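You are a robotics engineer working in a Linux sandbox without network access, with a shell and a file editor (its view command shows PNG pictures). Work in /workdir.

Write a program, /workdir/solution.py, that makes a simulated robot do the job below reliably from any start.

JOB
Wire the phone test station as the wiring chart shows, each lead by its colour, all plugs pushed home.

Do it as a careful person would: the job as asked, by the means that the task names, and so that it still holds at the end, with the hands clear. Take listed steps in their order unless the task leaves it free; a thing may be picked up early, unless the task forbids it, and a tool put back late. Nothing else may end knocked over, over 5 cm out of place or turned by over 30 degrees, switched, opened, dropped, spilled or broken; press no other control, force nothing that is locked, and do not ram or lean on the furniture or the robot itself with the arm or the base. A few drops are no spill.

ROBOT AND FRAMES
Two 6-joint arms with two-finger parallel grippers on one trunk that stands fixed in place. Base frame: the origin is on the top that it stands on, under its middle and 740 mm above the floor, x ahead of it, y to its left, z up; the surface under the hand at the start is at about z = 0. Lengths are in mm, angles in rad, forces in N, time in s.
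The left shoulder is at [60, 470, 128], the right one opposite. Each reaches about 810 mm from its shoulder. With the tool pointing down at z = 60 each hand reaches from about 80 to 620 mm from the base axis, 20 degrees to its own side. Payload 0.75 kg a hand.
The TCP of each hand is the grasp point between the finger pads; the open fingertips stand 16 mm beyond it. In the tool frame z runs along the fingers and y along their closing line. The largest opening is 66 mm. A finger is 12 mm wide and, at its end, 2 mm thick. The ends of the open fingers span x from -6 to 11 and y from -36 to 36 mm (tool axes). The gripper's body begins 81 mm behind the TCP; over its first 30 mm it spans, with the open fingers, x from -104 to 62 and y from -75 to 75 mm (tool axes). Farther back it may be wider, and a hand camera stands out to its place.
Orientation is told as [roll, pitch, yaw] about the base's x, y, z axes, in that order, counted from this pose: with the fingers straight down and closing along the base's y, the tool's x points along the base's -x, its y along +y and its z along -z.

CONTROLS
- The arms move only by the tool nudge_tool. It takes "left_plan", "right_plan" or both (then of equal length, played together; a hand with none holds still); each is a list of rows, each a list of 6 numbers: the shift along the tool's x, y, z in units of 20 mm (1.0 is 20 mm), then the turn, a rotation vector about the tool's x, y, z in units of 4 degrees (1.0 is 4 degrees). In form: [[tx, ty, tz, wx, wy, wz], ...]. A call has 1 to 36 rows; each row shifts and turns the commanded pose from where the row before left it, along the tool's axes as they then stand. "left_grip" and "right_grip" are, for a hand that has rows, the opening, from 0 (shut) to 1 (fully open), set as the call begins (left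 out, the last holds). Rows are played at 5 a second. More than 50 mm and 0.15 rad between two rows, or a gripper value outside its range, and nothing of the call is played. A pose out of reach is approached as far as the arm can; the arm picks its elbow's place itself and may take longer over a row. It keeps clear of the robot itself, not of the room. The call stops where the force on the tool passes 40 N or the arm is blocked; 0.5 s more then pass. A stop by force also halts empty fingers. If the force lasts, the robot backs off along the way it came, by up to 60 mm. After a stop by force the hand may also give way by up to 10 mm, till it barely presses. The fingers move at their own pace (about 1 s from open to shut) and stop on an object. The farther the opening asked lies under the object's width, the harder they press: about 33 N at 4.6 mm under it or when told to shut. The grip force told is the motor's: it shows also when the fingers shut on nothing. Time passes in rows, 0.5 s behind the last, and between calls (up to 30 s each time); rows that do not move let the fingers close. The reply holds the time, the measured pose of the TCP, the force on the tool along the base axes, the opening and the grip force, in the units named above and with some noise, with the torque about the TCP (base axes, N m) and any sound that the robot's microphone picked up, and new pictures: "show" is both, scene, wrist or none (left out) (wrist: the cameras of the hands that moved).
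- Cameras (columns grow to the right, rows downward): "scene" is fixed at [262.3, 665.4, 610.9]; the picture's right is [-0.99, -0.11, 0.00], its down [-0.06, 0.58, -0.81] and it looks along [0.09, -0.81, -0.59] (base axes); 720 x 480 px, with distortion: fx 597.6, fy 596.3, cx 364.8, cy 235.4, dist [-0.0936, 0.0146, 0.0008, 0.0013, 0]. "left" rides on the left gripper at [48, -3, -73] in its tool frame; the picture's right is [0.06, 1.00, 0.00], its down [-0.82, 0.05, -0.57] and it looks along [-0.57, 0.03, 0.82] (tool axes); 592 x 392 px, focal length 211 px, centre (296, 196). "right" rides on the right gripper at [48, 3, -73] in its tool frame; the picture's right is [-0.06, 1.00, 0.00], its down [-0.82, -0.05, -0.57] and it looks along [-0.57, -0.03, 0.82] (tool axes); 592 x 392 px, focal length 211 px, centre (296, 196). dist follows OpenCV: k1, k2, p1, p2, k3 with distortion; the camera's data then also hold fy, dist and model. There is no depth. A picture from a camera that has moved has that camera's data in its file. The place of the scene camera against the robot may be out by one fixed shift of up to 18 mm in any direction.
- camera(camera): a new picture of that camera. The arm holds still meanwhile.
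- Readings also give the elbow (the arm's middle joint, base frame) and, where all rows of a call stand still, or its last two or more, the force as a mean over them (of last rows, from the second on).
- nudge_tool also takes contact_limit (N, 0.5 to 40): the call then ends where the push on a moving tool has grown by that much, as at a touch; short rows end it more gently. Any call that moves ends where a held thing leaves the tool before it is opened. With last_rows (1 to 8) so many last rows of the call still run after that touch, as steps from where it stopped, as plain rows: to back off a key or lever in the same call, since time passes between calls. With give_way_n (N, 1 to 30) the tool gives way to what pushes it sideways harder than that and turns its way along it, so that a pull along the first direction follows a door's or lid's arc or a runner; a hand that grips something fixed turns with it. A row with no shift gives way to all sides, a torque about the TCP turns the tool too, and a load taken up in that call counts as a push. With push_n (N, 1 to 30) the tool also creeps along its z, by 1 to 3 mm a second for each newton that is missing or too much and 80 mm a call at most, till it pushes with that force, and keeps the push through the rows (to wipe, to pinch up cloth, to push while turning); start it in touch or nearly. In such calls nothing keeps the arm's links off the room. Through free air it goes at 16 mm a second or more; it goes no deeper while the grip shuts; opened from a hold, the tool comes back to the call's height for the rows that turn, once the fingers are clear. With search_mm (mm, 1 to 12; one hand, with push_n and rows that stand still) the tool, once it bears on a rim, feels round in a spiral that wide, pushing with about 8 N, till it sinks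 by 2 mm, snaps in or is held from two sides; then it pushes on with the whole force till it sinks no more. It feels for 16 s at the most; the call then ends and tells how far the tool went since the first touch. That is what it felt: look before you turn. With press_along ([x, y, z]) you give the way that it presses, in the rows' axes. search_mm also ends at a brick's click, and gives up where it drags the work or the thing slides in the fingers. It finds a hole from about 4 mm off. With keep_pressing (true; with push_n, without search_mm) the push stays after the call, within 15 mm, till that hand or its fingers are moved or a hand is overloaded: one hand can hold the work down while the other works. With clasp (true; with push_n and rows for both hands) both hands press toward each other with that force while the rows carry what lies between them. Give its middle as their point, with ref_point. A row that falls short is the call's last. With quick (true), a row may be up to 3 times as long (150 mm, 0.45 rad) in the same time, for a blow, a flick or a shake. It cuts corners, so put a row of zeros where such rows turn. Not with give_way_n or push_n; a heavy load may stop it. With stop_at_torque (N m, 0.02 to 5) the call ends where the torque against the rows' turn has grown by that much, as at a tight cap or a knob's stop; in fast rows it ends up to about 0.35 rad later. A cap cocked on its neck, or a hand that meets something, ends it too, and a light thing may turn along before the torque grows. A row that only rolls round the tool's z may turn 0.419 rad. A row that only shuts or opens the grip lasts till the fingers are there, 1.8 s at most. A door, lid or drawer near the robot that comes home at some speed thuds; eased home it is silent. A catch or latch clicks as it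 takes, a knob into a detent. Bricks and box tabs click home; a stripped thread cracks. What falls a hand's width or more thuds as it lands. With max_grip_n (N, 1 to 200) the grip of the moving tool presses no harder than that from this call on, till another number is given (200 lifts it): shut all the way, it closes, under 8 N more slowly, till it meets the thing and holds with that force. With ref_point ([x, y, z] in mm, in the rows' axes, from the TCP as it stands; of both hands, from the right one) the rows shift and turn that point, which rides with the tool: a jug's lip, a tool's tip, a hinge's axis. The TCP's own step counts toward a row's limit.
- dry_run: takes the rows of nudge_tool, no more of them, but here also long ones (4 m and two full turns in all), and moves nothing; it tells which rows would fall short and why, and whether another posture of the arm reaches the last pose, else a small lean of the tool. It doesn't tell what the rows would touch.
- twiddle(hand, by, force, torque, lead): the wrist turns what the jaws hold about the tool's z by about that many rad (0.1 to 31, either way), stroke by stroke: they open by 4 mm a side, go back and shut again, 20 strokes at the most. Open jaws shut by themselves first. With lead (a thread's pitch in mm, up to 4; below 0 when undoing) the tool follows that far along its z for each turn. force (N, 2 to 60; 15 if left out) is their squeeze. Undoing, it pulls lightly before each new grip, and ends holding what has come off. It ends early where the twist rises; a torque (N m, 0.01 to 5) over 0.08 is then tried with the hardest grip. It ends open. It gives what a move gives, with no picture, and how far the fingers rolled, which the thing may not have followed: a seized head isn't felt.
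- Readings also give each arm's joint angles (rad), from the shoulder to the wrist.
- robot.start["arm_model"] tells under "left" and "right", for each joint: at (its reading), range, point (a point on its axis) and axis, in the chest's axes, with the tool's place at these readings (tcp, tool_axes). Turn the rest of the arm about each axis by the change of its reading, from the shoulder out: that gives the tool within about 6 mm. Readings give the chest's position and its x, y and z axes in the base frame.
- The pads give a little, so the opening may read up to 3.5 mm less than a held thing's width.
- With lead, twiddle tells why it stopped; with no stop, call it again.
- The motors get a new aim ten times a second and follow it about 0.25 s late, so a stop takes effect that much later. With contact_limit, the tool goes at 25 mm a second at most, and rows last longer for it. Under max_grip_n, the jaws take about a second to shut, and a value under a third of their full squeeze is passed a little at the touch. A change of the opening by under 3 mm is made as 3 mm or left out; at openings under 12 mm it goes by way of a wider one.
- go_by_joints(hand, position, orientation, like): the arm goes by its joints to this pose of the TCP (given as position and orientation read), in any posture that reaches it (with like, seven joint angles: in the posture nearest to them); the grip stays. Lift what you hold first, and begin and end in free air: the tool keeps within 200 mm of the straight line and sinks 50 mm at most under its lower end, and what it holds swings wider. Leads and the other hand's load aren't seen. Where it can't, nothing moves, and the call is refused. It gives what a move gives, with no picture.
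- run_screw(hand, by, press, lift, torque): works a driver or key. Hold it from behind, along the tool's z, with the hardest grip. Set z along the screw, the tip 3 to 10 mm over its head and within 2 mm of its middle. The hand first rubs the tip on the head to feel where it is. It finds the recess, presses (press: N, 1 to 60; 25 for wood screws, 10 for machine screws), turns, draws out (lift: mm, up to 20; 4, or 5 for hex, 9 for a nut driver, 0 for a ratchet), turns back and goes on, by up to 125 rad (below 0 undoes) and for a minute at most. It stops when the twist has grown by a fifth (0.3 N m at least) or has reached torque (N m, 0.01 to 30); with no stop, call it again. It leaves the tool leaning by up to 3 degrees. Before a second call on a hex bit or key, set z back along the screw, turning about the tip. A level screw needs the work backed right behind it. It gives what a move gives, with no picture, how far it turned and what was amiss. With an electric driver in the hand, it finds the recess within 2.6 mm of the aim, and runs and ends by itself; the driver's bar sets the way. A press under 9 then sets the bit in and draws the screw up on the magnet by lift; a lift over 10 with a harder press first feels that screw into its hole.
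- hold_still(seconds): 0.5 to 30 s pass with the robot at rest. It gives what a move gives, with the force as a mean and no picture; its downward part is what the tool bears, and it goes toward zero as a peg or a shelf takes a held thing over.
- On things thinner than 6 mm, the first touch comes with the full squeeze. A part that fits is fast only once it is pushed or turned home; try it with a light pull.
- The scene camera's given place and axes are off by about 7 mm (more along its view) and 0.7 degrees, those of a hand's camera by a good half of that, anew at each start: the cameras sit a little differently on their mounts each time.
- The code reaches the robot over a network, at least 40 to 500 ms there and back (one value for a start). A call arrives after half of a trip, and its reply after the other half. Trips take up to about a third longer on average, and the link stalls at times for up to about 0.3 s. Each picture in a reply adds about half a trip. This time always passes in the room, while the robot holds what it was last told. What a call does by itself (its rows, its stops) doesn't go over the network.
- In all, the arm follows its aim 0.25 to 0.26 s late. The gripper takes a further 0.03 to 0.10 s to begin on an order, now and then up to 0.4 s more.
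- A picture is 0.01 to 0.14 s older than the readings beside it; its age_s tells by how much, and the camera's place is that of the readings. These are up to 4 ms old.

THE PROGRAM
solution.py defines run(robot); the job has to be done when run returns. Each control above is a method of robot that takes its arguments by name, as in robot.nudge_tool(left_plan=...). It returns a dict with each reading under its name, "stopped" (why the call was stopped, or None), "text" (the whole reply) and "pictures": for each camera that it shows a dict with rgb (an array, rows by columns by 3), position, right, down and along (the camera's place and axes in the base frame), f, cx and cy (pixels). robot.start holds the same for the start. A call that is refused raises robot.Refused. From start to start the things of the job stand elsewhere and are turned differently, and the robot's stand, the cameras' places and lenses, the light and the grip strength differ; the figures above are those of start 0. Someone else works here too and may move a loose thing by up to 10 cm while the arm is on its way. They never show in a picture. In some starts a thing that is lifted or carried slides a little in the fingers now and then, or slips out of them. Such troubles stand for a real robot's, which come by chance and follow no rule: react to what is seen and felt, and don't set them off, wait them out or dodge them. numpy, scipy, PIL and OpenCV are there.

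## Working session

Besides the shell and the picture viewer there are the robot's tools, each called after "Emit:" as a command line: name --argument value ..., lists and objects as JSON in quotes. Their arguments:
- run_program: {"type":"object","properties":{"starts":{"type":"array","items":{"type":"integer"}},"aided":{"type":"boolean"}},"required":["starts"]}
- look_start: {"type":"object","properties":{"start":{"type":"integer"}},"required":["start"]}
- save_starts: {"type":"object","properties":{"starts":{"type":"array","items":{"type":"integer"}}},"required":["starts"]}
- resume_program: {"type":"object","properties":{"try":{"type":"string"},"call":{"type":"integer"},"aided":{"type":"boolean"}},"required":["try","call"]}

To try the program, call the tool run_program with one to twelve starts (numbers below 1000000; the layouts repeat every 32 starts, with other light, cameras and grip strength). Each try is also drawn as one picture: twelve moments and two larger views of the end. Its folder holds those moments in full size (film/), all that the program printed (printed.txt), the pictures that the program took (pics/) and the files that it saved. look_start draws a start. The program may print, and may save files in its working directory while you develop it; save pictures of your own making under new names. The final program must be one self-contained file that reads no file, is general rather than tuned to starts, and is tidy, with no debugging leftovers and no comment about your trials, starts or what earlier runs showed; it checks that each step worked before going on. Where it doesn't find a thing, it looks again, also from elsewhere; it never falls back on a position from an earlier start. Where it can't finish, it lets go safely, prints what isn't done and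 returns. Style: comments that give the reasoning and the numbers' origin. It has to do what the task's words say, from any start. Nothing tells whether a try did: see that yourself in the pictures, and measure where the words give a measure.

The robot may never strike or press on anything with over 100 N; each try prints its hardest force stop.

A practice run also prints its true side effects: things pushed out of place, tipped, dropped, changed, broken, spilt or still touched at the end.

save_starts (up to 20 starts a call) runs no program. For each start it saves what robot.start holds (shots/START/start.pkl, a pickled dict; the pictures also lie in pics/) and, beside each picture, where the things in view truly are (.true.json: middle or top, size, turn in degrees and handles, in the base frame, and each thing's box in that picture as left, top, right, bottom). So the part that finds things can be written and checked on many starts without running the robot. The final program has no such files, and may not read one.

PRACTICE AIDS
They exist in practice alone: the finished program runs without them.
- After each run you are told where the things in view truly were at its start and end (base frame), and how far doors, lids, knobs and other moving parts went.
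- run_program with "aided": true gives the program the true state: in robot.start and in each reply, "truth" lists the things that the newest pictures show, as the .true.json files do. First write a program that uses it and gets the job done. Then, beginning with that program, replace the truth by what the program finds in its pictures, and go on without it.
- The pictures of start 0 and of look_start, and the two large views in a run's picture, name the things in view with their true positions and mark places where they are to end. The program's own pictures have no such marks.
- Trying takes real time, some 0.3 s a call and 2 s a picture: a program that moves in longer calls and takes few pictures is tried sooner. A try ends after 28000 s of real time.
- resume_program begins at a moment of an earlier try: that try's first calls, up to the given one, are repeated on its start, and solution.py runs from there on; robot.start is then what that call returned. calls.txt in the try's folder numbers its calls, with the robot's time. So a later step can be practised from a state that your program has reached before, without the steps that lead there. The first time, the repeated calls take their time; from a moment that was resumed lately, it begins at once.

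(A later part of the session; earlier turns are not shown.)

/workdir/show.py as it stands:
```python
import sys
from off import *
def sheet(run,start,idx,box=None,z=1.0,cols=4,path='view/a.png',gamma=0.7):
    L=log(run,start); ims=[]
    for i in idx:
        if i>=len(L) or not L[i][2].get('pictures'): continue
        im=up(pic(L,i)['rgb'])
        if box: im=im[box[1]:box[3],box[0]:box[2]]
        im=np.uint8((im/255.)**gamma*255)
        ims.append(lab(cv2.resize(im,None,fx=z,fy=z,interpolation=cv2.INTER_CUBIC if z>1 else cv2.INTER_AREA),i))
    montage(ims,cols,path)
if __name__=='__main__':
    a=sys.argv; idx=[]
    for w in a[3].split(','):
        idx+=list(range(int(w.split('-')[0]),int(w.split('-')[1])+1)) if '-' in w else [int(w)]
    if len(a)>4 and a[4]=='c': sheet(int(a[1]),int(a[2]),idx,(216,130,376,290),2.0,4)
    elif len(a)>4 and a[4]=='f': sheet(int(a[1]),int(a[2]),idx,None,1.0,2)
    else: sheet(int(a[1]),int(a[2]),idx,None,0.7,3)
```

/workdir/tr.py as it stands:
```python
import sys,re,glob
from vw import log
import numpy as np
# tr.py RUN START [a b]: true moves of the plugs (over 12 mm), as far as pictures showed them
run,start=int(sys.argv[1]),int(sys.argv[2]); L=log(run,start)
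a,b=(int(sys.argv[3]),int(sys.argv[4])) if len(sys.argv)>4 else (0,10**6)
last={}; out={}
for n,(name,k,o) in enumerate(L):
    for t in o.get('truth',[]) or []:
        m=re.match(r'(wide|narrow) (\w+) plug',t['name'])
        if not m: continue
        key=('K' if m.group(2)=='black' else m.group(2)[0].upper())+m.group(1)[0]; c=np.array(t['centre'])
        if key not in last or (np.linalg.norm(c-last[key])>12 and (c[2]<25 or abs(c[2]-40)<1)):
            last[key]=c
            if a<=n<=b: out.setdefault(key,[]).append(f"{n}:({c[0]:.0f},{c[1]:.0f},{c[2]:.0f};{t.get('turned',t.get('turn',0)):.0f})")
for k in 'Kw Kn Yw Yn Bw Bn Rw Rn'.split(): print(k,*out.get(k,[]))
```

Emit:
run_program --starts '[280,248,268,267,282,284,286,287,275,281,283,285]' --aided true

```text
start 280: the program ran to its end; ended at 902 s after 380 calls; force stops 0; side effects: none; picture: runs/045_start280/film.png
truly, at the start (base frame, mm): yellow test lead middle [252.0, 36.0, 3.0]; wide yellow plug middle [330.0, 130.0, 5.0], turned -57.0 degrees; narrow yellow plug middle [368.0, 71.0, 4.0], turned -57.0 degrees; black test lead middle [243.0, 307.0, 2.0]; wide black plug middle [360.0, 270.0, 5.0], turned -125.0 degrees; narrow black plug middle [317.0, 214.0, 4.0], turned -125.0 degrees; red test lead middle [205.0, -233.0, 2.0]; wide red plug middle [286.0, -143.0, 5.0], turned -59.0 degrees; narrow red plug middle [321.0, -204.0, 4.0], turned -59.0 degrees; blue test lead middle [272.0, -54.0, 4.0]; wide blue plug middle [363.0, -6.0, 5.0], turned -60.0 degrees; narrow blue plug middle [397.0, -67.0, 4.0], turned -60.0 degrees; wiring chart middle [658.0, 72.0, 162.0], turned -92.0 degrees
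truly, at the end (base frame, mm): yellow test lead middle [325.0, 242.0, 22.0]; wide yellow plug middle [430.0, 198.0, 40.0], turned -91.0 degrees; narrow yellow plug middle [429.0, 285.0, 40.0], turned -90.0 degrees; black test lead middle [324.0, 48.0, 21.0]; wide black plug middle [430.0, 142.0, 40.0], turned -89.0 degrees; narrow black plug middle [429.0, -50.0, 40.0], turned -90.0 degrees; red test lead middle [356.0, -31.0, 27.0]; wide red plug middle [430.0, -141.0, 40.0], turned -90.0 degrees; narrow red plug middle [429.0, 50.0, 41.0], turned -89.0 degrees; blue test lead middle [364.0, -176.0, 20.0]; wide blue plug middle [430.0, -265.0, 39.0], turned -91.0 degrees; narrow blue plug middle [429.0, -189.0, 40.0], turned -90.0 degrees; yellow cloth middle [381.0, 623.0, 25.0], its own corners [[423.0, 511.0, 3.0], [407.0, 619.0, 11.0], [269.0, 698.0, 3.0], [467.0, 687.0, 3.0]], 27% lying open
home 8 calls 380

start 248: the program ran to its end; ended at 855 s after 377 calls; force stops 0; side effects: none; picture: runs/045_start248/film.png
truly, at the start (base frame, mm): yellow test lead middle [252.0, 36.0, 3.0]; wide yellow plug middle [330.0, 130.0, 5.0], turned -57.0 degrees; narrow yellow plug middle [368.0, 71.0, 4.0], turned -57.0 degrees; black test lead middle [243.0, 307.0, 2.0]; wide black plug middle [360.0, 270.0, 5.0], turned -125.0 degrees; narrow black plug middle [317.0, 214.0, 4.0], turned -125.0 degrees; red test lead middle [205.0, -233.0, 2.0]; wide red plug middle [286.0, -143.0, 5.0], turned -59.0 degrees; narrow red plug middle [321.0, -204.0, 4.0], turned -59.0 degrees; blue test lead middle [272.0, -54.0, 4.0]; wide blue plug middle [363.0, -6.0, 5.0], turned -60.0 degrees; narrow blue plug middle [397.0, -67.0, 4.0], turned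 -60.0 degrees; wiring chart middle [658.0, 72.0, 162.0], turned -92.0 degrees; yellow cloth middle [381.0, 623.0, 25.0], its own corners [[423.0, 511.0, 3.0], [407.0, 619.0, 11.0], [269.0, 698.0, 3.0], [467.0, 687.0, 3.0]], 27% lying open
truly, at the end (base frame, mm): yellow test lead middle [325.0, 241.0, 21.0]; wide yellow plug middle [430.0, 198.0, 40.0], turned -90.0 degrees; narrow yellow plug middle [429.0, 285.0, 40.0], turned -90.0 degrees; black test lead middle [324.0, 45.0, 19.0]; wide black plug middle [430.0, 142.0, 39.0], turned -90.0 degrees; narrow black plug middle [429.0, -50.0, 40.0], turned -91.0 degrees; red test lead middle [348.0, -40.0, 31.0]; wide red plug middle [430.0, -141.0, 40.0], turned -91.0 degrees; narrow red plug middle [429.0, 50.0, 40.0], turned -90.0 degrees; blue test lead middle [364.0, -176.0, 21.0]; yellow cloth middle [381.0, 623.0, 25.0], its own corners [[423.0, 511.0, 3.0], [407.0, 619.0, 11.0], [269.0, 698.0, 3.0], [467.0, 687.0, 3.0]], 27% lying open
home 8 calls 377

start 268: the program ran to its end; ended at 1523 s after 701 calls; force stops 0; side effects: none; picture: runs/045_start268/film.png
truly, at the start (base frame, mm): yellow test lead middle [269.0, 45.0, 3.0]; wide yellow plug middle [385.0, 5.0, 5.0], turned -126.0 degrees; narrow yellow plug middle [342.0, -50.0, 4.0], turned -125.0 degrees; black test lead middle [278.0, 125.0, 3.0]; wide black plug middle [368.0, 205.0, 5.0], turned -65.0 degrees; narrow black plug middle [398.0, 142.0, 4.0], turned -65.0 degrees; red test lead middle [165.0, -195.0, 2.0]; wide red plug middle [280.0, -232.0, 5.0], turned -124.0 degrees; narrow red plug middle [240.0, -289.0, 4.0], turned -124.0 degrees; blue test lead middle [217.0, -77.0, 2.0]; wide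 blue plug middle [335.0, -103.0, 5.0], turned -119.0 degrees; narrow blue plug middle [300.0, -164.0, 4.0], turned -119.0 degrees; wiring chart middle [667.0, -74.0, 162.0], turned -91.0 degrees
truly, at the end (base frame, mm): yellow test lead middle [373.0, 68.0, 29.0]; wide yellow plug middle [430.0, 98.0, 40.0], turned -91.0 degrees; narrow yellow plug middle [429.0, 184.0, 40.0], turned -86.0 degrees; black test lead middle [351.0, -43.0, 20.0]; wide black plug middle [362.0, 16.0, 9.0], turned -119.0 degrees; narrow black plug middle [429.0, -149.0, 40.0], turned -93.0 degrees; red test lead middle [341.0, -141.0, 33.0]; wide red plug middle [430.0, -241.0, 40.0], turned -92.0 degrees; narrow red plug middle [429.0, -50.0, 40.0], turned -89.0 degrees; blue test lead middle [325.0, -326.0, 21.0]; wide blue plug middle [430.0, -365.0, 40.0], turned -90.0 degrees; narrow blue plug middle [429.0, -289.0, 40.0], turned -90.0 degrees; yellow cloth middle [382.0, 523.0, 25.0], its own corners [[423.0, 411.0, 3.0], [407.0, 519.0, 11.0], [269.0, 598.0, 3.0], [467.0, 587.0, 3.0]], 27% lying open; wiring chart middle [667.0, -74.0, 162.0], turned -91.0 degrees
cut short

start 267: the program ran to its end; ended at 697 s after 338 calls; force stops 0; side effects: none; picture: runs/045_start267/film.png
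truly, at the start (base frame, mm): yellow test lead middle [181.0, 160.0, 2.0]; wide yellow plug middle [297.0, 125.0, 5.0], turned -123.0 degrees; narrow yellow plug middle [258.0, 67.0, 4.0], turned -124.0 degrees; black test lead middle [135.0, 269.0, 2.0]; wide black plug middle [254.0, 295.0, 5.0], turned -94.0 degrees; narrow black plug middle [247.0, 225.0, 4.0], turned -94.0 degrees; red test lead middle [118.0, -177.0, 3.0]; wide red plug middle [236.0, -167.0, 5.0], turned -99.0 degrees; narrow red plug middle [229.0, -229.0, 4.0], turned -102.0 degrees; blue test lead middle [127.0, -91.0, 4.0]; wide blue plug middle [224.0, -19.0, 5.0], turned -69.0 degrees; narrow blue plug middle [248.0, -84.0, 4.0], turned -71.0 degrees; wiring chart middle [534.0, 56.0, 162.0], turned -90.0 degrees
truly, at the end (base frame, mm): yellow test lead middle [226.0, 241.0, 22.0]; wide yellow plug middle [330.0, 198.0, 40.0], turned -90.0 degrees; narrow yellow plug middle [329.0, 285.0, 40.0], turned -90.0 degrees; black test lead middle [224.0, 47.0, 19.0]; wide black plug middle [330.0, 142.0, 40.0], turned -90.0 degrees; narrow black plug middle [329.0, -50.0, 40.0], turned -90.0 degrees; red test lead middle [246.0, -46.0, 25.0]; wide red plug middle [330.0, -141.0, 40.0], turned -91.0 degrees; narrow red plug middle [329.0, 50.0, 40.0], turned -90.0 degrees; blue test lead middle [227.0, -239.0, 20.0]; wide blue plug middle [330.0, -265.0, 40.0], turned -91.0 degrees; narrow blue plug middle [329.0, -189.0, 40.0], turned -90.0 degrees
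home 8 calls 338

start 282: the program ran to its end; ended at 780 s after 345 calls; force stops 0; side effects: none; picture: runs/045_start282/film.png
truly, at the start (base frame, mm): yellow test lead middle [246.0, 4.0, 2.0]; wide yellow plug middle [333.0, 58.0, 5.0], turned -53.0 degrees; narrow yellow plug middle [374.0, 1.0, 4.0], turned -53.0 degrees; black test lead middle [217.0, 254.0, 2.0]; wide black plug middle [335.0, 225.0, 5.0], turned -121.0 degrees; narrow black plug middle [298.0, 165.0, 4.0], turned -121.0 degrees; red test lead middle [209.0, -231.0, 2.0]; wide red plug middle [327.0, -202.0, 5.0], turned -93.0 degrees; narrow red plug middle [322.0, -272.0, 4.0], turned -93.0 degrees; blue test lead middle [173.0, -58.0, 2.0]; wide blue plug middle [295.0, -62.0, 5.0], turned -109.0 degrees; narrow blue plug middle [271.0, -128.0, 4.0], turned -109.0 degrees; wiring chart middle [609.0, -51.0, 162.0], turned -87.0 degrees
truly, at the end (base frame, mm): yellow test lead middle [279.0, 172.0, 16.0]; wide yellow plug middle [380.0, 148.0, 39.0], turned -90.0 degrees; narrow yellow plug middle [379.0, 235.0, 40.0], turned -89.0 degrees; black test lead middle [274.0, -4.0, 19.0]; wide black plug middle [380.0, 92.0, 39.0], turned -90.0 degrees; narrow black plug middle [379.0, -100.0, 40.0], turned -91.0 degrees; red test lead middle [294.0, -98.0, 25.0]; wide red plug middle [380.0, -191.0, 40.0], turned -91.0 degrees; narrow red plug middle [379.0, 0.0, 40.0], turned -90.0 degrees; blue test lead middle [275.0, -274.0, 20.0]; wide blue plug middle [380.0, -315.0, 40.0], turned -91.0 degrees; narrow blue plug middle [379.0, -239.0, 40.0], turned -90.0 degrees; yellow cloth middle [332.0, 573.0, 25.0], its own corners [[373.0, 461.0, 3.0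], [357.0, 569.0, 11.0], [219.0, 648.0, 3.0], [417.0, 637.0, 3.0]], 27% lying open
home 8 calls 345

start 284: the program ran to its end; ended at 957 s after 431 calls; force stops 0; side effects: none; picture: runs/045_start284/film.png
truly, at the start (base frame, mm): yellow test lead middle [203.0, 24.0, 2.0]; wide yellow plug middle [314.0, 58.0, 5.0], turned -82.0 degrees; narrow yellow plug middle [322.0, -11.0, 4.0], turned -82.0 degrees; black test lead middle [189.0, 231.0, 2.0]; wide black plug middle [310.0, 228.0, 5.0], turned -108.0 degrees; narrow black plug middle [287.0, 162.0, 4.0], turned -108.0 degrees; red test lead middle [181.0, -276.0, 2.0]; wide red plug middle [262.0, -185.0, 5.0], turned -59.0 degrees; narrow red plug middle [298.0, -246.0, 4.0], turned -59.0 degrees; blue test lead middle [108.0, -83.0, 2.0]; wide blue plug middle [212.0, -21.0, 5.0], turned -76.0 degrees; narrow blue plug middle [228.0, -89.0, 4.0], turned -76.0 degrees; wiring chart middle [614.0, 31.0, 162.0], turned -90.0 degrees
truly, at the end (base frame, mm): yellow test lead middle [276.0, 199.0, 21.0]; wide yellow plug middle [380.0, 148.0, 40.0], turned -90.0 degrees; narrow yellow plug middle [379.0, 235.0, 39.0], turned -90.0 degrees; black test lead middle [274.0, -5.0, 20.0]; wide black plug middle [380.0, 92.0, 40.0], turned -90.0 degrees; narrow black plug middle [379.0, -100.0, 40.0], turned -90.0 degrees; red test lead middle [294.0, -99.0, 25.0]; wide red plug middle [380.0, -191.0, 40.0], turned -91.0 degrees; narrow red plug middle [379.0, 0.0, 40.0], turned -90.0 degrees; blue test lead middle [275.0, -278.0, 22.0]; wide blue plug middle [380.0, -315.0, 40.0], turned -91.0 degrees; narrow blue plug middle [379.0, -239.0, 40.0], turned -90.0 degrees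; yellow cloth middle [332.0, 573.0, 25.0], its own corners [[373.0, 461.0, 3.0], [357.0, 569.0, 11.0], [219.0, 648.0, 3.0], [417.0, 637.0, 3.0]], 27% lying open
home 8 calls 431

start 286: the program ran to its end; ended at 734 s after 362 calls; force stops 0; side effects: none; picture: runs/045_start286/film.png
truly, at the start (base frame, mm): yellow test lead middle [183.0, 109.0, 2.0]; wide yellow plug middle [305.0, 110.0, 5.0], turned -107.0 degrees; narrow yellow plug middle [284.0, 43.0, 4.0], turned -107.0 degrees; black test lead middle [186.0, 266.0, 3.0]; wide black plug middle [304.0, 241.0, 5.0], turned -121.0 degrees; narrow black plug middle [268.0, 181.0, 4.0], turned -121.0 degrees; red test lead middle [131.0, -161.0, 3.0]; wide red plug middle [232.0, -94.0, 5.0], turned -73.0 degrees; narrow red plug middle [251.0, -161.0, 4.0], turned -73.0 degrees; blue test lead middle [191.0, -98.0, 2.0]; wide blue plug middle [288.0, -24.0, 5.0], turned -70.0 degrees; narrow blue plug middle [311.0, -90.0, 4.0], turned -70.0 degrees; wiring chart middle [619.0, -10.0, 162.0], turned -92.0 degrees
truly, at the end (base frame, mm): yellow test lead middle [277.0, 185.0, 21.0]; wide yellow plug middle [380.0, 148.0, 40.0], turned -90.0 degrees; narrow yellow plug middle [379.0, 235.0, 40.0], turned -90.0 degrees; black test lead middle [274.0, -6.0, 19.0]; wide black plug middle [380.0, 92.0, 40.0], turned -90.0 degrees; narrow black plug middle [379.0, -100.0, 40.0], turned -91.0 degrees; red test lead middle [295.0, -97.0, 24.0]; wide red plug middle [380.0, -191.0, 40.0], turned -90.0 degrees; narrow red plug middle [379.0, -1.0, 40.0], turned -88.0 degrees; blue test lead middle [275.0, -283.0, 21.0]; wide blue plug middle [380.0, -315.0, 40.0], turned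 -90.0 degrees; narrow blue plug middle [379.0, -239.0, 40.0], turned -90.0 degrees
home 8 calls 362

start 287: the program ran to its end; ended at 632 s after 289 calls; force stops 0; side effects: none; picture: runs/045_start287/film.png
truly, at the start (base frame, mm): yellow test lead middle [173.0, 52.0, 2.0]; wide yellow plug middle [294.0, 67.0, 5.0], turned -100.0 degrees; narrow yellow plug middle [281.0, -2.0, 4.0], turned -100.0 degrees; black test lead middle [173.0, 151.0, 2.0]; wide black plug middle [287.0, 195.0, 5.0], turned -86.0 degrees; narrow black plug middle [291.0, 125.0, 4.0], turned -86.0 degrees; red test lead middle [87.0, -132.0, 3.0]; wide red plug middle [203.0, -99.0, 5.0], turned -91.0 degrees; narrow red plug middle [202.0, -169.0, 4.0], turned -91.0 degrees; blue test lead middle [183.0, -98.0, 10.0]; wide blue plug middle [270.0, -46.0, 5.0], turned -64.0 degrees; narrow blue plug middle [300.0, -109.0, 4.0], turned -64.0 degrees; wiring chart middle [605.0, 55.0, 162.0], turned -87.0 degrees
truly, at the end (base frame, mm): yellow test lead middle [277.0, 181.0, 20.0]; wide yellow plug middle [380.0, 148.0, 39.0], turned -90.0 degrees; narrow yellow plug middle [379.0, 235.0, 40.0], turned -90.0 degrees; black test lead middle [274.0, -4.0, 21.0]; wide black plug middle [380.0, 92.0, 40.0], turned -90.0 degrees; narrow black plug middle [379.0, -100.0, 40.0], turned -91.0 degrees; red test lead middle [289.0, -101.0, 30.0]; wide red plug middle [380.0, -191.0, 40.0], turned -90.0 degrees; narrow red plug middle [379.0, 0.0, 40.0], turned -88.0 degrees; blue test lead middle [291.0, -257.0, 30.0]; wide blue plug middle [380.0, -315.0, 41.0], turned -90.0 degrees; narrow blue plug middle [379.0, -239.0, 40.0], turned -89.0 degrees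; yellow cloth middle [331.0, 573.0, 25.0], its own corners [[373.0, 461.0, 3.0], [357.0, 569.0, 11.0], [219.0, 648.0, 3.0], [417.0, 637.0, 3.0]], 27% lying open
home 8 calls 289

start 275: the program ran to its end; ended at 655 s after 284 calls; force stops 0; side effects: none; picture: runs/045_start275/film.png
truly, at the start (base frame, mm): yellow test lead middle [180.0, 145.0, 2.0]; wide yellow plug middle [299.0, 121.0, 5.0], turned -118.0 degrees; narrow yellow plug middle [265.0, 60.0, 4.0], turned -118.0 degrees; black test lead middle [190.0, 298.0, 2.0]; wide black plug middle [311.0, 304.0, 5.0], turned -104.0 degrees; narrow black plug middle [293.0, 236.0, 4.0], turned -104.0 degrees; red test lead middle [125.0, -124.0, 2.0]; wide red plug middle [246.0, -115.0, 5.0], turned -102.0 degrees; narrow red plug middle [230.0, -183.0, 4.0], turned -102.0 degrees; blue test lead middle [135.0, 27.0, 2.0]; wide blue plug middle [256.0, 14.0, 5.0], turned -113.0 degrees; narrow blue plug middle [227.0, -50.0, 4.0], turned -113.0 degrees; wiring chart middle [594.0, 91.0, 162.0], turned -95.0 degrees
truly, at the end (base frame, mm): yellow test lead middle [276.0, 244.0, 22.0]; wide yellow plug middle [380.0, 198.0, 40.0], turned -90.0 degrees; narrow yellow plug middle [379.0, 285.0, 40.0], turned -90.0 degrees; black test lead middle [274.0, 45.0, 19.0]; wide black plug middle [380.0, 142.0, 40.0], turned -90.0 degrees; narrow black plug middle [379.0, -50.0, 40.0], turned -90.0 degrees; red test lead middle [289.0, -47.0, 31.0]; wide red plug middle [380.0, -141.0, 40.0], turned -91.0 degrees; narrow red plug middle [379.0, 50.0, 40.0], turned -90.0 degrees; blue test lead middle [275.0, -228.0, 22.0]; wide blue plug middle [380.0, -265.0, 40.0],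 turned -90.0 degrees; narrow blue plug middle [379.0, -189.0, 41.0], turned -90.0 degrees; yellow cloth middle [332.0, 623.0, 25.0], its own corners [[373.0, 511.0, 3.0], [357.0, 619.0, 11.0], [219.0, 698.0, 3.0], [417.0, 687.0, 3.0]], 27% lying open
home 8 calls 284

start 281: the program ran to its end; ended at 680 s after 292 calls; force stops 0; side effects: none; picture: runs/045_start281/film.png
truly, at the start (base frame, mm): yellow test lead middle [145.0, 1.0, 2.0]; wide yellow plug middle [231.0, 87.0, 5.0], turned -62.0 degrees; narrow yellow plug middle [263.0, 25.0, 4.0], turned -62.0 degrees; black test lead middle [172.0, 160.0, 2.0]; wide black plug middle [254.0, 250.0, 5.0], turned -59.0 degrees; narrow black plug middle [289.0, 189.0, 4.0], turned -59.0 degrees; red test lead middle [56.0, -102.0, 2.0]; wide red plug middle [178.0, -100.0, 5.0], turned -106.0 degrees; narrow red plug middle [157.0, -167.0, 4.0], turned -106.0 degrees; blue test lead middle [168.0, -135.0, 5.0]; wide blue plug middle [268.0, -74.0, 5.0], turned -72.0 degrees; narrow blue plug middle [289.0, -141.0, 4.0], turned -72.0 degrees; wiring chart middle [551.0, -90.0, 162.0], turned -95.0 degrees
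truly, at the end (base frame, mm): yellow test lead middle [225.0, 191.0, 21.0]; wide yellow plug middle [330.0, 148.0, 40.0], turned -90.0 degrees; narrow yellow plug middle [329.0, 235.0, 40.0], turned -90.0 degrees; black test lead middle [224.0, -5.0, 20.0]; wide black plug middle [330.0, 92.0, 40.0], turned -89.0 degrees; narrow black plug middle [329.0, -100.0, 40.0], turned -90.0 degrees; red test lead middle [244.0, -98.0, 24.0]; wide red plug middle [330.0, -191.0, 40.0], turned -91.0 degrees; narrow red plug middle [329.0, 0.0, 40.0], turned -90.0 degrees; blue test lead middle [230.0, -284.0, 18.0]; wide blue plug middle [330.0, -315.0, 40.0], turned -90.0 degrees; narrow blue plug middle [329.0, -239.0, 38.0], turned -89.0 degrees; yellow cloth middle [281.0, 573.0, 25.0], its own corners [[323.0, 461.0, 3.0], [307.0, 569.0, 11.0], [169.0, 648.0, 3.0], [367.0, 637.0, 3.0]], 27% lying open; wiring chart middle [551.0, -90.0, 162.0], turned -95.0 degrees
home 8 calls 292

start 283: the program ran to its end; ended at 781 s after 315 calls; force stops 0; side effects: none; picture: runs/045_start283/film.png
truly, at the start (base frame, mm): yellow test lead middle [134.0, 40.0, 2.0]; wide yellow plug middle [242.0, 97.0, 5.0], turned -79.0 degrees; narrow yellow plug middle [254.0, 28.0, 4.0], turned -79.0 degrees; black test lead middle [149.0, 189.0, 2.0]; wide black plug middle [265.0, 225.0, 5.0], turned -90.0 degrees; narrow black plug middle [264.0, 155.0, 4.0], turned -90.0 degrees; red test lead middle [116.0, -234.0, 3.0]; wide red plug middle [222.0, -208.0, 5.0], turned -96.0 degrees; narrow red plug middle [239.0, -258.0, 4.0], turned -93.0 degrees; blue test lead middle [141.0, -136.0, 2.0]; wide blue plug middle [215.0, -38.0, 5.0], turned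 -54.0 degrees; narrow blue plug middle [253.0, -97.0, 4.0], turned -54.0 degrees; wiring chart middle [551.0, 85.0, 162.0], turned -90.0 degrees; yellow cloth middle [282.0, 623.0, 25.0], its own corners [[323.0, 511.0, 3.0], [307.0, 619.0, 11.0], [169.0, 698.0, 3.0], [367.0, 687.0, 3.0]], 27% lying open
truly, at the end (base frame, mm): yellow test lead middle [225.0, 241.0, 21.0]; wide yellow plug middle [330.0, 198.0, 40.0], turned -90.0 degrees; black test lead middle [224.0, 47.0, 20.0]; wide black plug middle [330.0, 142.0, 39.0], turned -90.0 degrees; narrow black plug middle [329.0, -50.0, 40.0], turned -90.0 degrees; red test lead middle [241.0, -47.0, 30.0]; wide red plug middle [330.0, -141.0, 40.0], turned -91.0 degrees; narrow red plug middle [329.0, 50.0, 40.0], turned -90.0 degrees; blue test lead middle [217.0, -229.0, 21.0]; wide blue plug middle [330.0, -265.0, 40.0], turned 90.0 degrees; narrow blue plug middle [329.0, -189.0, 41.0], turned 90.0 degrees; yellow cloth middle [282.0, 623.0, 25.0], its own corners [[323.0, 511.0, 3.0], [307.0, 619.0, 11.0], [169.0, 698.0, 3.0], [367.0, 687.0, 3.0]], 27% lying open; wiring chart middle [551.0, 85.0, 162.0], turned -90.0 degrees
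home 8 calls 315

start 285: the program ran to its end; ended at 626 s after 300 calls; force stops 0; side effects: none; picture: runs/045_start285/film.png
truly, at the start (base frame, mm): yellow test lead middle [118.0, 81.0, 2.0]; wide yellow plug middle [235.0, 114.0, 5.0], turned -94.0 degrees; narrow yellow plug middle [232.0, 44.0, 4.0], turned -91.0 degrees; black test lead middle [131.0, 165.0, 2.0]; wide black plug middle [237.0, 224.0, 5.0], turned -77.0 degrees; narrow black plug middle [252.0, 156.0, 4.0], turned -79.0 degrees; red test lead middle [101.0, -133.0, 2.0]; wide red plug middle [201.0, -60.0, 5.0], turned -71.0 degrees; narrow red plug middle [219.0, -128.0, 4.0], turned -73.0 degrees; blue test lead middle [143.0, -58.0, 3.0]; wide blue plug middle [256.0, -16.0, 5.0], turned -85.0 degrees; narrow blue plug middle [261.0, -85.0, 4.0], turned -85.0 degrees; wiring chart middle [535.0, -21.0, 162.0], turned -93.0 degrees; yellow cloth middle [282.0, 623.0, 25.0], its own corners [[323.0, 511.0, 3.0], [307.0, 619.0, 11.0], [169.0, 698.0, 3.0], [367.0, 687.0, 3.0]], 27% lying open
truly, at the end (base frame, mm): yellow test lead middle [226.0, 240.0, 23.0]; wide yellow plug middle [330.0, 198.0, 40.0], turned -91.0 degrees; narrow yellow plug middle [329.0, 285.0, 41.0], turned -90.0 degrees; black test lead middle [224.0, 45.0, 20.0]; wide black plug middle [330.0, 142.0, 40.0], turned -90.0 degrees; narrow black plug middle [329.0, -50.0, 40.0], turned -90.0 degrees; red test lead middle [244.0, -48.0, 26.0]; wide red plug middle [330.0, -141.0, 40.0], turned -91.0 degrees; narrow red plug middle [329.0, 50.0, 40.0], turned -90.0 degrees; blue test lead middle [225.0, -228.0, 20.0]; wide blue plug middle [330.0, -265.0, 40.0], turned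 -90.0 degrees; narrow blue plug middle [329.0, -189.0, 39.0], turned -90.0 degrees; yellow cloth middle [282.0, 623.0, 25.0], its own corners [[323.0, 511.0, 3.0], [307.0, 619.0, 11.0], [169.0, 698.0, 3.0], [367.0, 687.0, 3.0]], 27% lying open
home 8 calls 300
```

```bash
cd /workdir; cp -r src src_run045; python3 sm.py 45 268 284 286 282 | fold -w 230; python3 tr.py 45 268 0 480 | head -4 | fold -w 230
```

```text
== 268 | S black/yellow yellow/black| 21 Y>READER c0 UNLINK| S black/yellow| PASS blue red -325| 50 B>IN c0 P shift| 69 B>POWER c0 +| 93 R>OUT c0 +| GATHER yellow [ 57. 102.]| 119 Y>battery c0 P shift| PASS black yellow 22| 142 K>
pink c1 shift| 161 K>pink c0 !173 the plug doesn't sit well in the| 179 K>pink c0 w6.8| 195 K>pink c0 +| 219 K>PHONE c39 P shift w17.7| 241 Y>READER c0 +| 266 Y>battery c0 w13.1| 281 Y>battery c26 shift w12.9| 295 Y>battery c0 +| 
327 K>PHONE c26 shift| 343 K>PHONE c196 !347 the plug isn't where it was| 350 K>PHONE c247 w17.7| 362 K>PHONE c86 !377 the plug doesn't sit well in the| 384 K>PHONE c169 w16.7| 404 K>PHONE c164 shift w17.5| 454 R>green c65 - - +| 
495 B>IN c0 +| I 518 battery 0.78 1.1 4 shift-CABLE| 556 K>it c0 w1.5| I 567 battery 0.76 1.2 4| 576 K>PHONE c3 w2.9 !587 the fingers are 2.9 mm apart on| 590 K>PHONE c203 !594 the plug isn't where it was| 597 K>PHONE c183 shift !
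601 the plug isn't where it was| 606 K>PHONE c210 !607 the plug isn't where it was| 608 K>PHONE c197 shift w8.0| I 655 battery 0.75 1.3 5| 667 K>PHONE c242 w8.2| 681 K>PHONE c242 shift-CABLE !684 the cable isn't where it was| 690 
K>PHONE c234 !696 the plug isn't where it was
== 282 | S | PASS blue red -309| 20 B>IN c0 P shift| 39 B>POWER c0 +| 65 R>OUT c0 +| PASS black yellow -35| 96 K>pink c0 shift| 114 K>pink c0 +| 140 K>PHONE c0 P shift| 157 K>PHONE c131 P shift| 180 Y>battery c0 shift| 196 Y>batte
ry c0 +| 222 Y>READER c74 +| 254 K>PHONE c0 +| 279 R>green c0 +| 303 B>IN c0 +
== 284 | S | PASS blue red -280| 20 B>IN c0 P shift| 42 B>POWER c0 - - - - - !128 the plug doesn't go in| 134 B>POWER c0 +| 159 R>OUT c0 - +| PASS black yellow -48| 204 K>pink c0 shift !215 stopped in row 6 (left hand): the| 218 K
>pink c0 shift| 236 K>pink c0 +| 262 K>PHONE c0 P shift| 282 Y>READER c0 +| 306 Y>battery c0 +| 331 K>PHONE c1 +| 354 R>green c0 +| 388 B>IN c0 +
== 286 | S red/blue| PASS yellow black 275| 21 Y>READER c0 P shift| 39 Y>battery c0 P shift| PASS red blue 10| 62 R>OUT c0 P shift| 80 R>green c0 P shift| 102 B>IN c0 +| 130 B>POWER c0 +| 157 R>green c0 +| 181 R>OUT c0 +| 218 K>pi
nk c0 shift| 234 K>pink c0 +| 263 K>PHONE c0 +| 289 Y>READER c49 +| 316 Y>battery c23| 331 Y>battery c0 +
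Kw 0:(368,205,5;0) 154:(350,207,9;0) 155:(337,206,5;0) 171:(332,130,8;0) 233:(332,-2,20;0) 252:(345,-4,7;0) 275:(344,-16,19;0) 276:(316,134,12;0) 289:(316,120,16;0) 290:(322,163,12;0) 307:(335,184,10;0) 324:(377,196,8;0) 339:(272,
28,24;0) 342:(287,60,9;0) 348:(301,52,6;0) 356:(317,54,7;0) 380:(337,-11,20;0) 382:(317,31,15;0) 401:(256,19,20;0) 403:(283,42,10;0) 409:(300,39,10;0) 411:(319,37,8;0) 416:(345,-30,18;0) 418:(344,-21,6;0) 419:(336,-4,17;0)
Kn 0:(398,142,4;0) 130:(408,149,4;0) 155:(350,-46,23;0) 157:(349,-46,8;0) 159:(362,-35,6;0) 175:(339,-102,24;0) 177:(343,-103,7;0) 191:(335,-138,21;0) 193:(340,-137,7;0) 207:(418,-149,40;0)
Yw 0:(385,5,5;0) 31:(389,177,23;0) 33:(389,177,7;0) 131:(375,182,5;0) 231:(384,163,9;0) 232:(350,108,5;0) 255:(417,97,40;0) 261:(430,98,40;0)
Yn 0:(342,-50,4;0) 131:(305,56,24;0) 133:(302,58,7;0) 135:(330,59,7;0) 154:(355,58,8;0) 230:(352,49,17;0) 231:(375,33,10;0) 277:(331,150,17;0) 291:(301,194,18;0) 309:(418,186,40;0)
```

```bash
cd /workdir && python3 show.py 45 268 21,50,119,142,161,179,219,241,266,281,295,327,343,362,404
```

```text
(no output)
```

View /workdir/view/a.png

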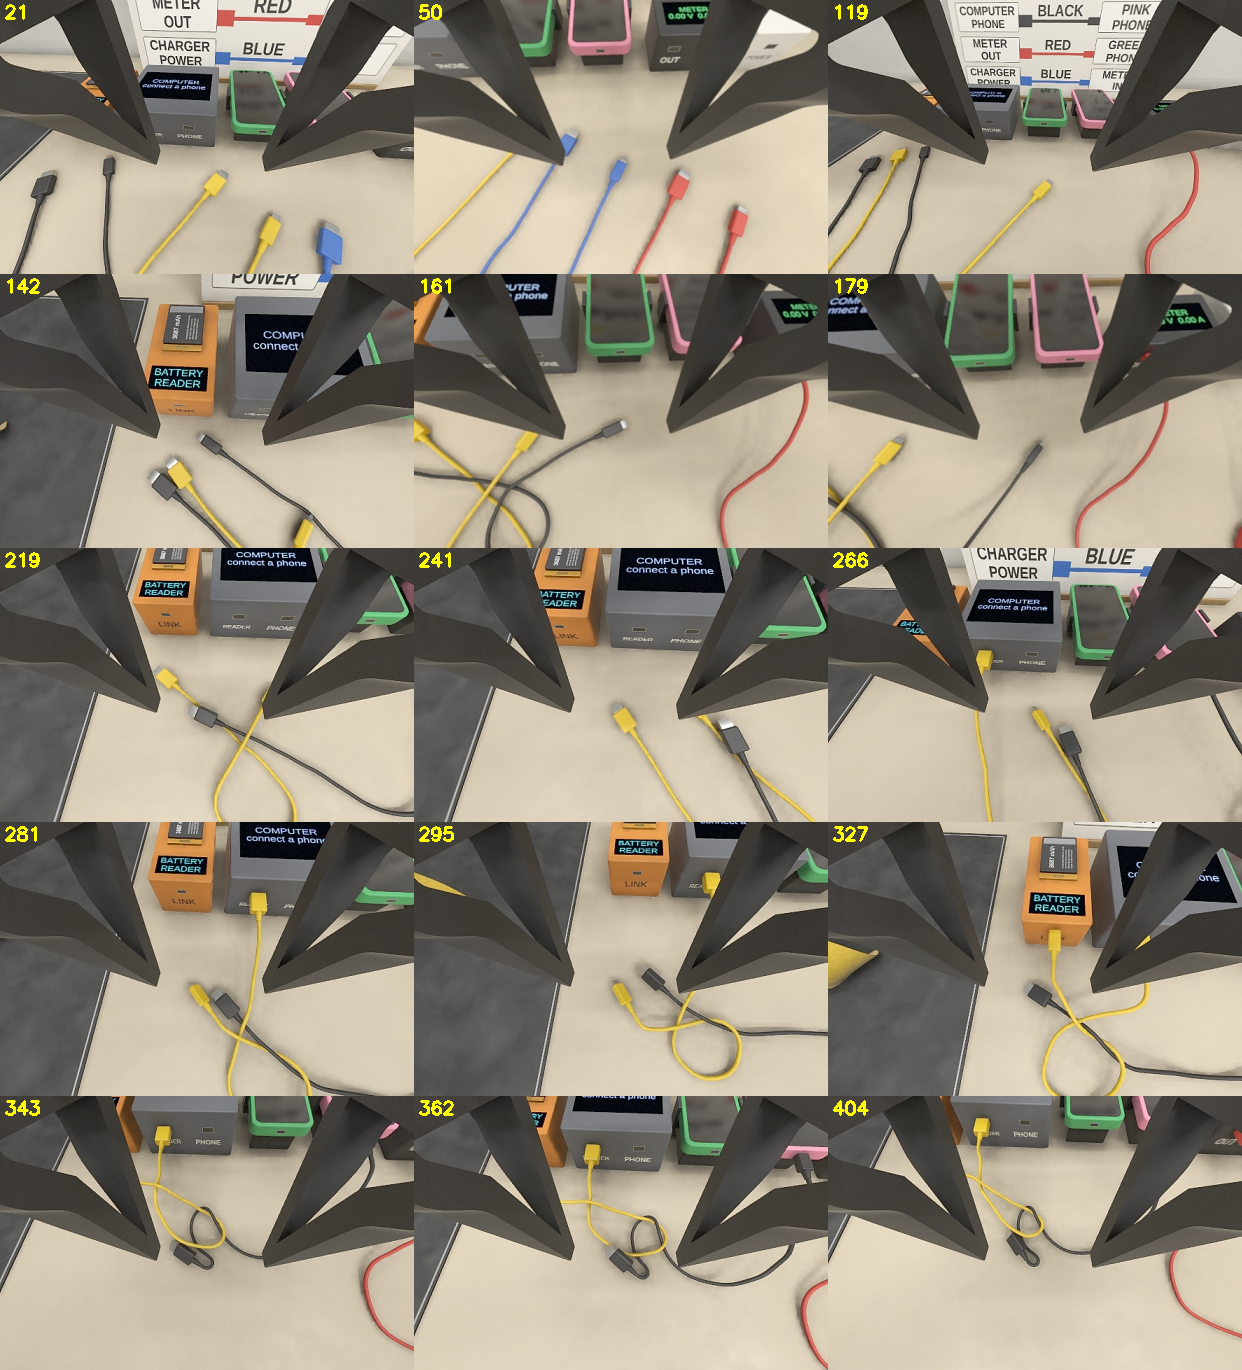

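```bash
cd /workdir && sed -n '/^42 blue/,/^159/p' runs/045_start284/notes.txt | grep -v "saw\|down\|nose" | cut -c1-150 | head -70; grep SETBACK runs/045_start284/notes.txt | cut -c1-250;  python3 tr.py 45 284 0 240 | sed -n '2p;5p' | fold -w 230
```

```text
42 blue charger POWER [ 229. -108.] 70 merit 0.91 crossed 0 ('right', 0.38, 0.0) 
   pull 6
   hover 43 0.93 [ 0.8 -1.1 -0.  -0.7 -0.2  0.4] (104, 124)
   hover 46 0.98 [ 0.2 -0.1 -0.3 -2.3  0.8 -0.1] (36, 46)
   shut 51 16.0 [-0.1  0.1 -0.6] [ 0.1 -1.6  4.7]
   free 52 264 0.0
   swing [ 229. -114.  240.] [ 254. -195.  240.] [ 279. -277.  240.]
   held 54 1.0 [ 1.1 -0.   0.6  0.  -4.5 -0.3]
   socket 55 0.97 (26, 32) [0.1 0.6]
   socket 56 0.97 (29, 34) [-0.1 -0. ]
   peck (0, 0)
      load 59 [1.5 0.1 1.3] [-11.   -1.    2.4] None
      wiggle [1.6 0.  0.7] [-4.9  0.3 -1.5] None
      push 9 [1.6 0.  0.7] [-12.5  -0.4  -0.1]  None
      push 13 [ 1.5 -0.   0.8] [-16.3  -1.4   1.7]  None
      push 17 [1.6 0.1 0.8] [-21.7  -0.7   2.2]  None
      push 21 [1.6 0.1 0.6] [-21.7  -1.7   4.2]  None
      push 25 [1.7 0.1 0.6] [-19.8  -0.4   1.9]  None
      push 29 [1.7 0.1 0.6] [-19.   -2.    2.6]  None
   press 67  [1.6 0.8 0.7] [ 0.1  0.8 -0.9] 
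   held 69 1.0 [-0.2 -0.  -0.1  0.   0.3 -0.2]
   socket 70 0.96 (25, 30) [-0.   0.1]
   socket 71 0.97 (31, 35) [-0. -0.]
   peck (0, 0)
      load 74 [1.6 0.6 0.7] [-6.4 -0.4 -0.1] None
      wiggle [1.6 0.9 0.8] [-9.9 -0.7  1.6] None
      push 9 [1.7 1.  0.8] [-13.8  -0.1   1.1]  None
      push 13 [1.7 0.9 0.8] [-17.7  -0.2   2.9]  None
      push 17 [1.7 1.  0.7] [-20.5   0.9   2.6]  None
      push 21 [1.7 0.9 0.8] [-19.2  -2.9   2.5]  None
      push 25 [1.9 1.  0.7] [-23.    0.2   1.4]  None
      push 29 [2.1 1.1 0.6] [-22.3  -1.7   4.3]  None
   press 82  [1.8 0.4 0.6] [-0.8 -1.4 -0.4] 
   held 84 1.0 [-0.2 -0.  -0.1  0.  -0.3 -0.1]
   socket 85 0.97 (27, 31) [-0.   0.2]
   socket 86 0.97 (31, 35) [0.  0.1]
   peck (0, 1.1)
      load 90 [ 1.4 -0.   0.1] [-10.8   0.2   2.9] None
      wiggle [ 1.4 -0.6 -0.3] [-7.2 -0.7  0.2] None
      push 9 [ 1.4 -0.6 -0.2] [-12.6  -0.3  -0.2]  None
      push 13 [ 1.5 -0.6 -0.2] [-18.7  -1.5   2.5]  None
      push 17 [ 1.5 -0.6 -0.3] [-22.6  -2.6   4.9]  None
      push 21 [ 1.6 -0.7 -0.3] [-20.6  -2.    2.1]  None
      push 25 [ 1.6 -0.6 -0.3] [-21.7  -3.4   0.3]  None
      push 29 [ 1.8 -0.6 -0.5] [-18.5  -1.9  -0.7]  None
   press 98  [ 1.7  0.1 -0.5] [ 0.8  0.2 -0.7] 
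   held 100 1.0 [-0.3 -0.   0.  -0.1 -1.1  0.1]
   socket 101 0.97 (22, 28) [-0.1 -0. ]
   socket 102 0.8 (32, 36) None
   peck (0, -1.1)
      load 104 [1.7 0.4 0.9] [-9.7 -0.1  2. ] None
      wiggle [1.7 0.3 0.9] [-7.8 -1.7  1.3] None
      push 9 [1.8 0.2 0.9] [-12.8  -0.6   0.3]  None
      push 13 [1.7 0.2 0.9] [-18.5  -0.9   0.4]  None
      push 17 [1.7 0.2 1. ] [-18.7   0.4   1.9]  None
      push 21 [1.8 0.2 0.9] [-21.1  -2.2   3.7]  None
      push 25 [1.8 0.3 0.9] [-19.4  -0.6   2.9]  None
      push 29 [1.9 0.3 0.9] [-17.6   0.2   1.4]  None
   press 112  [ 1.7 -0.5  0.9] [ 0.3 -0.5 -0.1] 
   held 114 1.0 [-0.1  0.   0.   0.  -0.4 -0. ]
   socket 115 0.97 (25, 30) [-0.  0.]
   socket 116 0.97 (30, 34) [-0.1  0.1]
   peck [ 0.8 -1.2]
      load 119 [ 1.7 -1.3  1.9] [-5.1 -1.4 -1.1] None
      wiggle [ 1.7 -0.2  2.1] [-4.   1.2 -0.7] None
      push 9 [ 1.7 -0.2  2.1] [-13.9  -1.1   2.3]  None
      push 13 [ 1.7 -0.3  2.1] [-15.3   0.5   0.6]  None
      push 17 [ 1.8 -0.3  2.1] [-19.8  -1.7   2.1]  None
      push 21 [ 1.8 -0.3  2. ] [-21.1  -1.1   4.8]  None
      push 25 [ 1.8 -0.3  2. ] [-18.9  -2.5   2.1]  None
SETBACK 128 the plug doesn't go in
SETBACK 215 stopped in row 6 (left hand): the held thing left the tool; the commanded pose is now the measured one
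Kn 0:(287,162,4;0) 230:(266,-71,21;0) 232:(266,-72,6;0)
Bw 0:(212,-21,5;0) 30:(217,-69,10;0) 31:(228,-106,5;0) 70:(330,-316,40;0) 72:(366,-314,40;0) 115:(331,-315,40;0) 130:(327,-317,21;0) 132:(328,-317,5;0) 144:(333,-316,40;0) 146:(367,-315,40;0)
```

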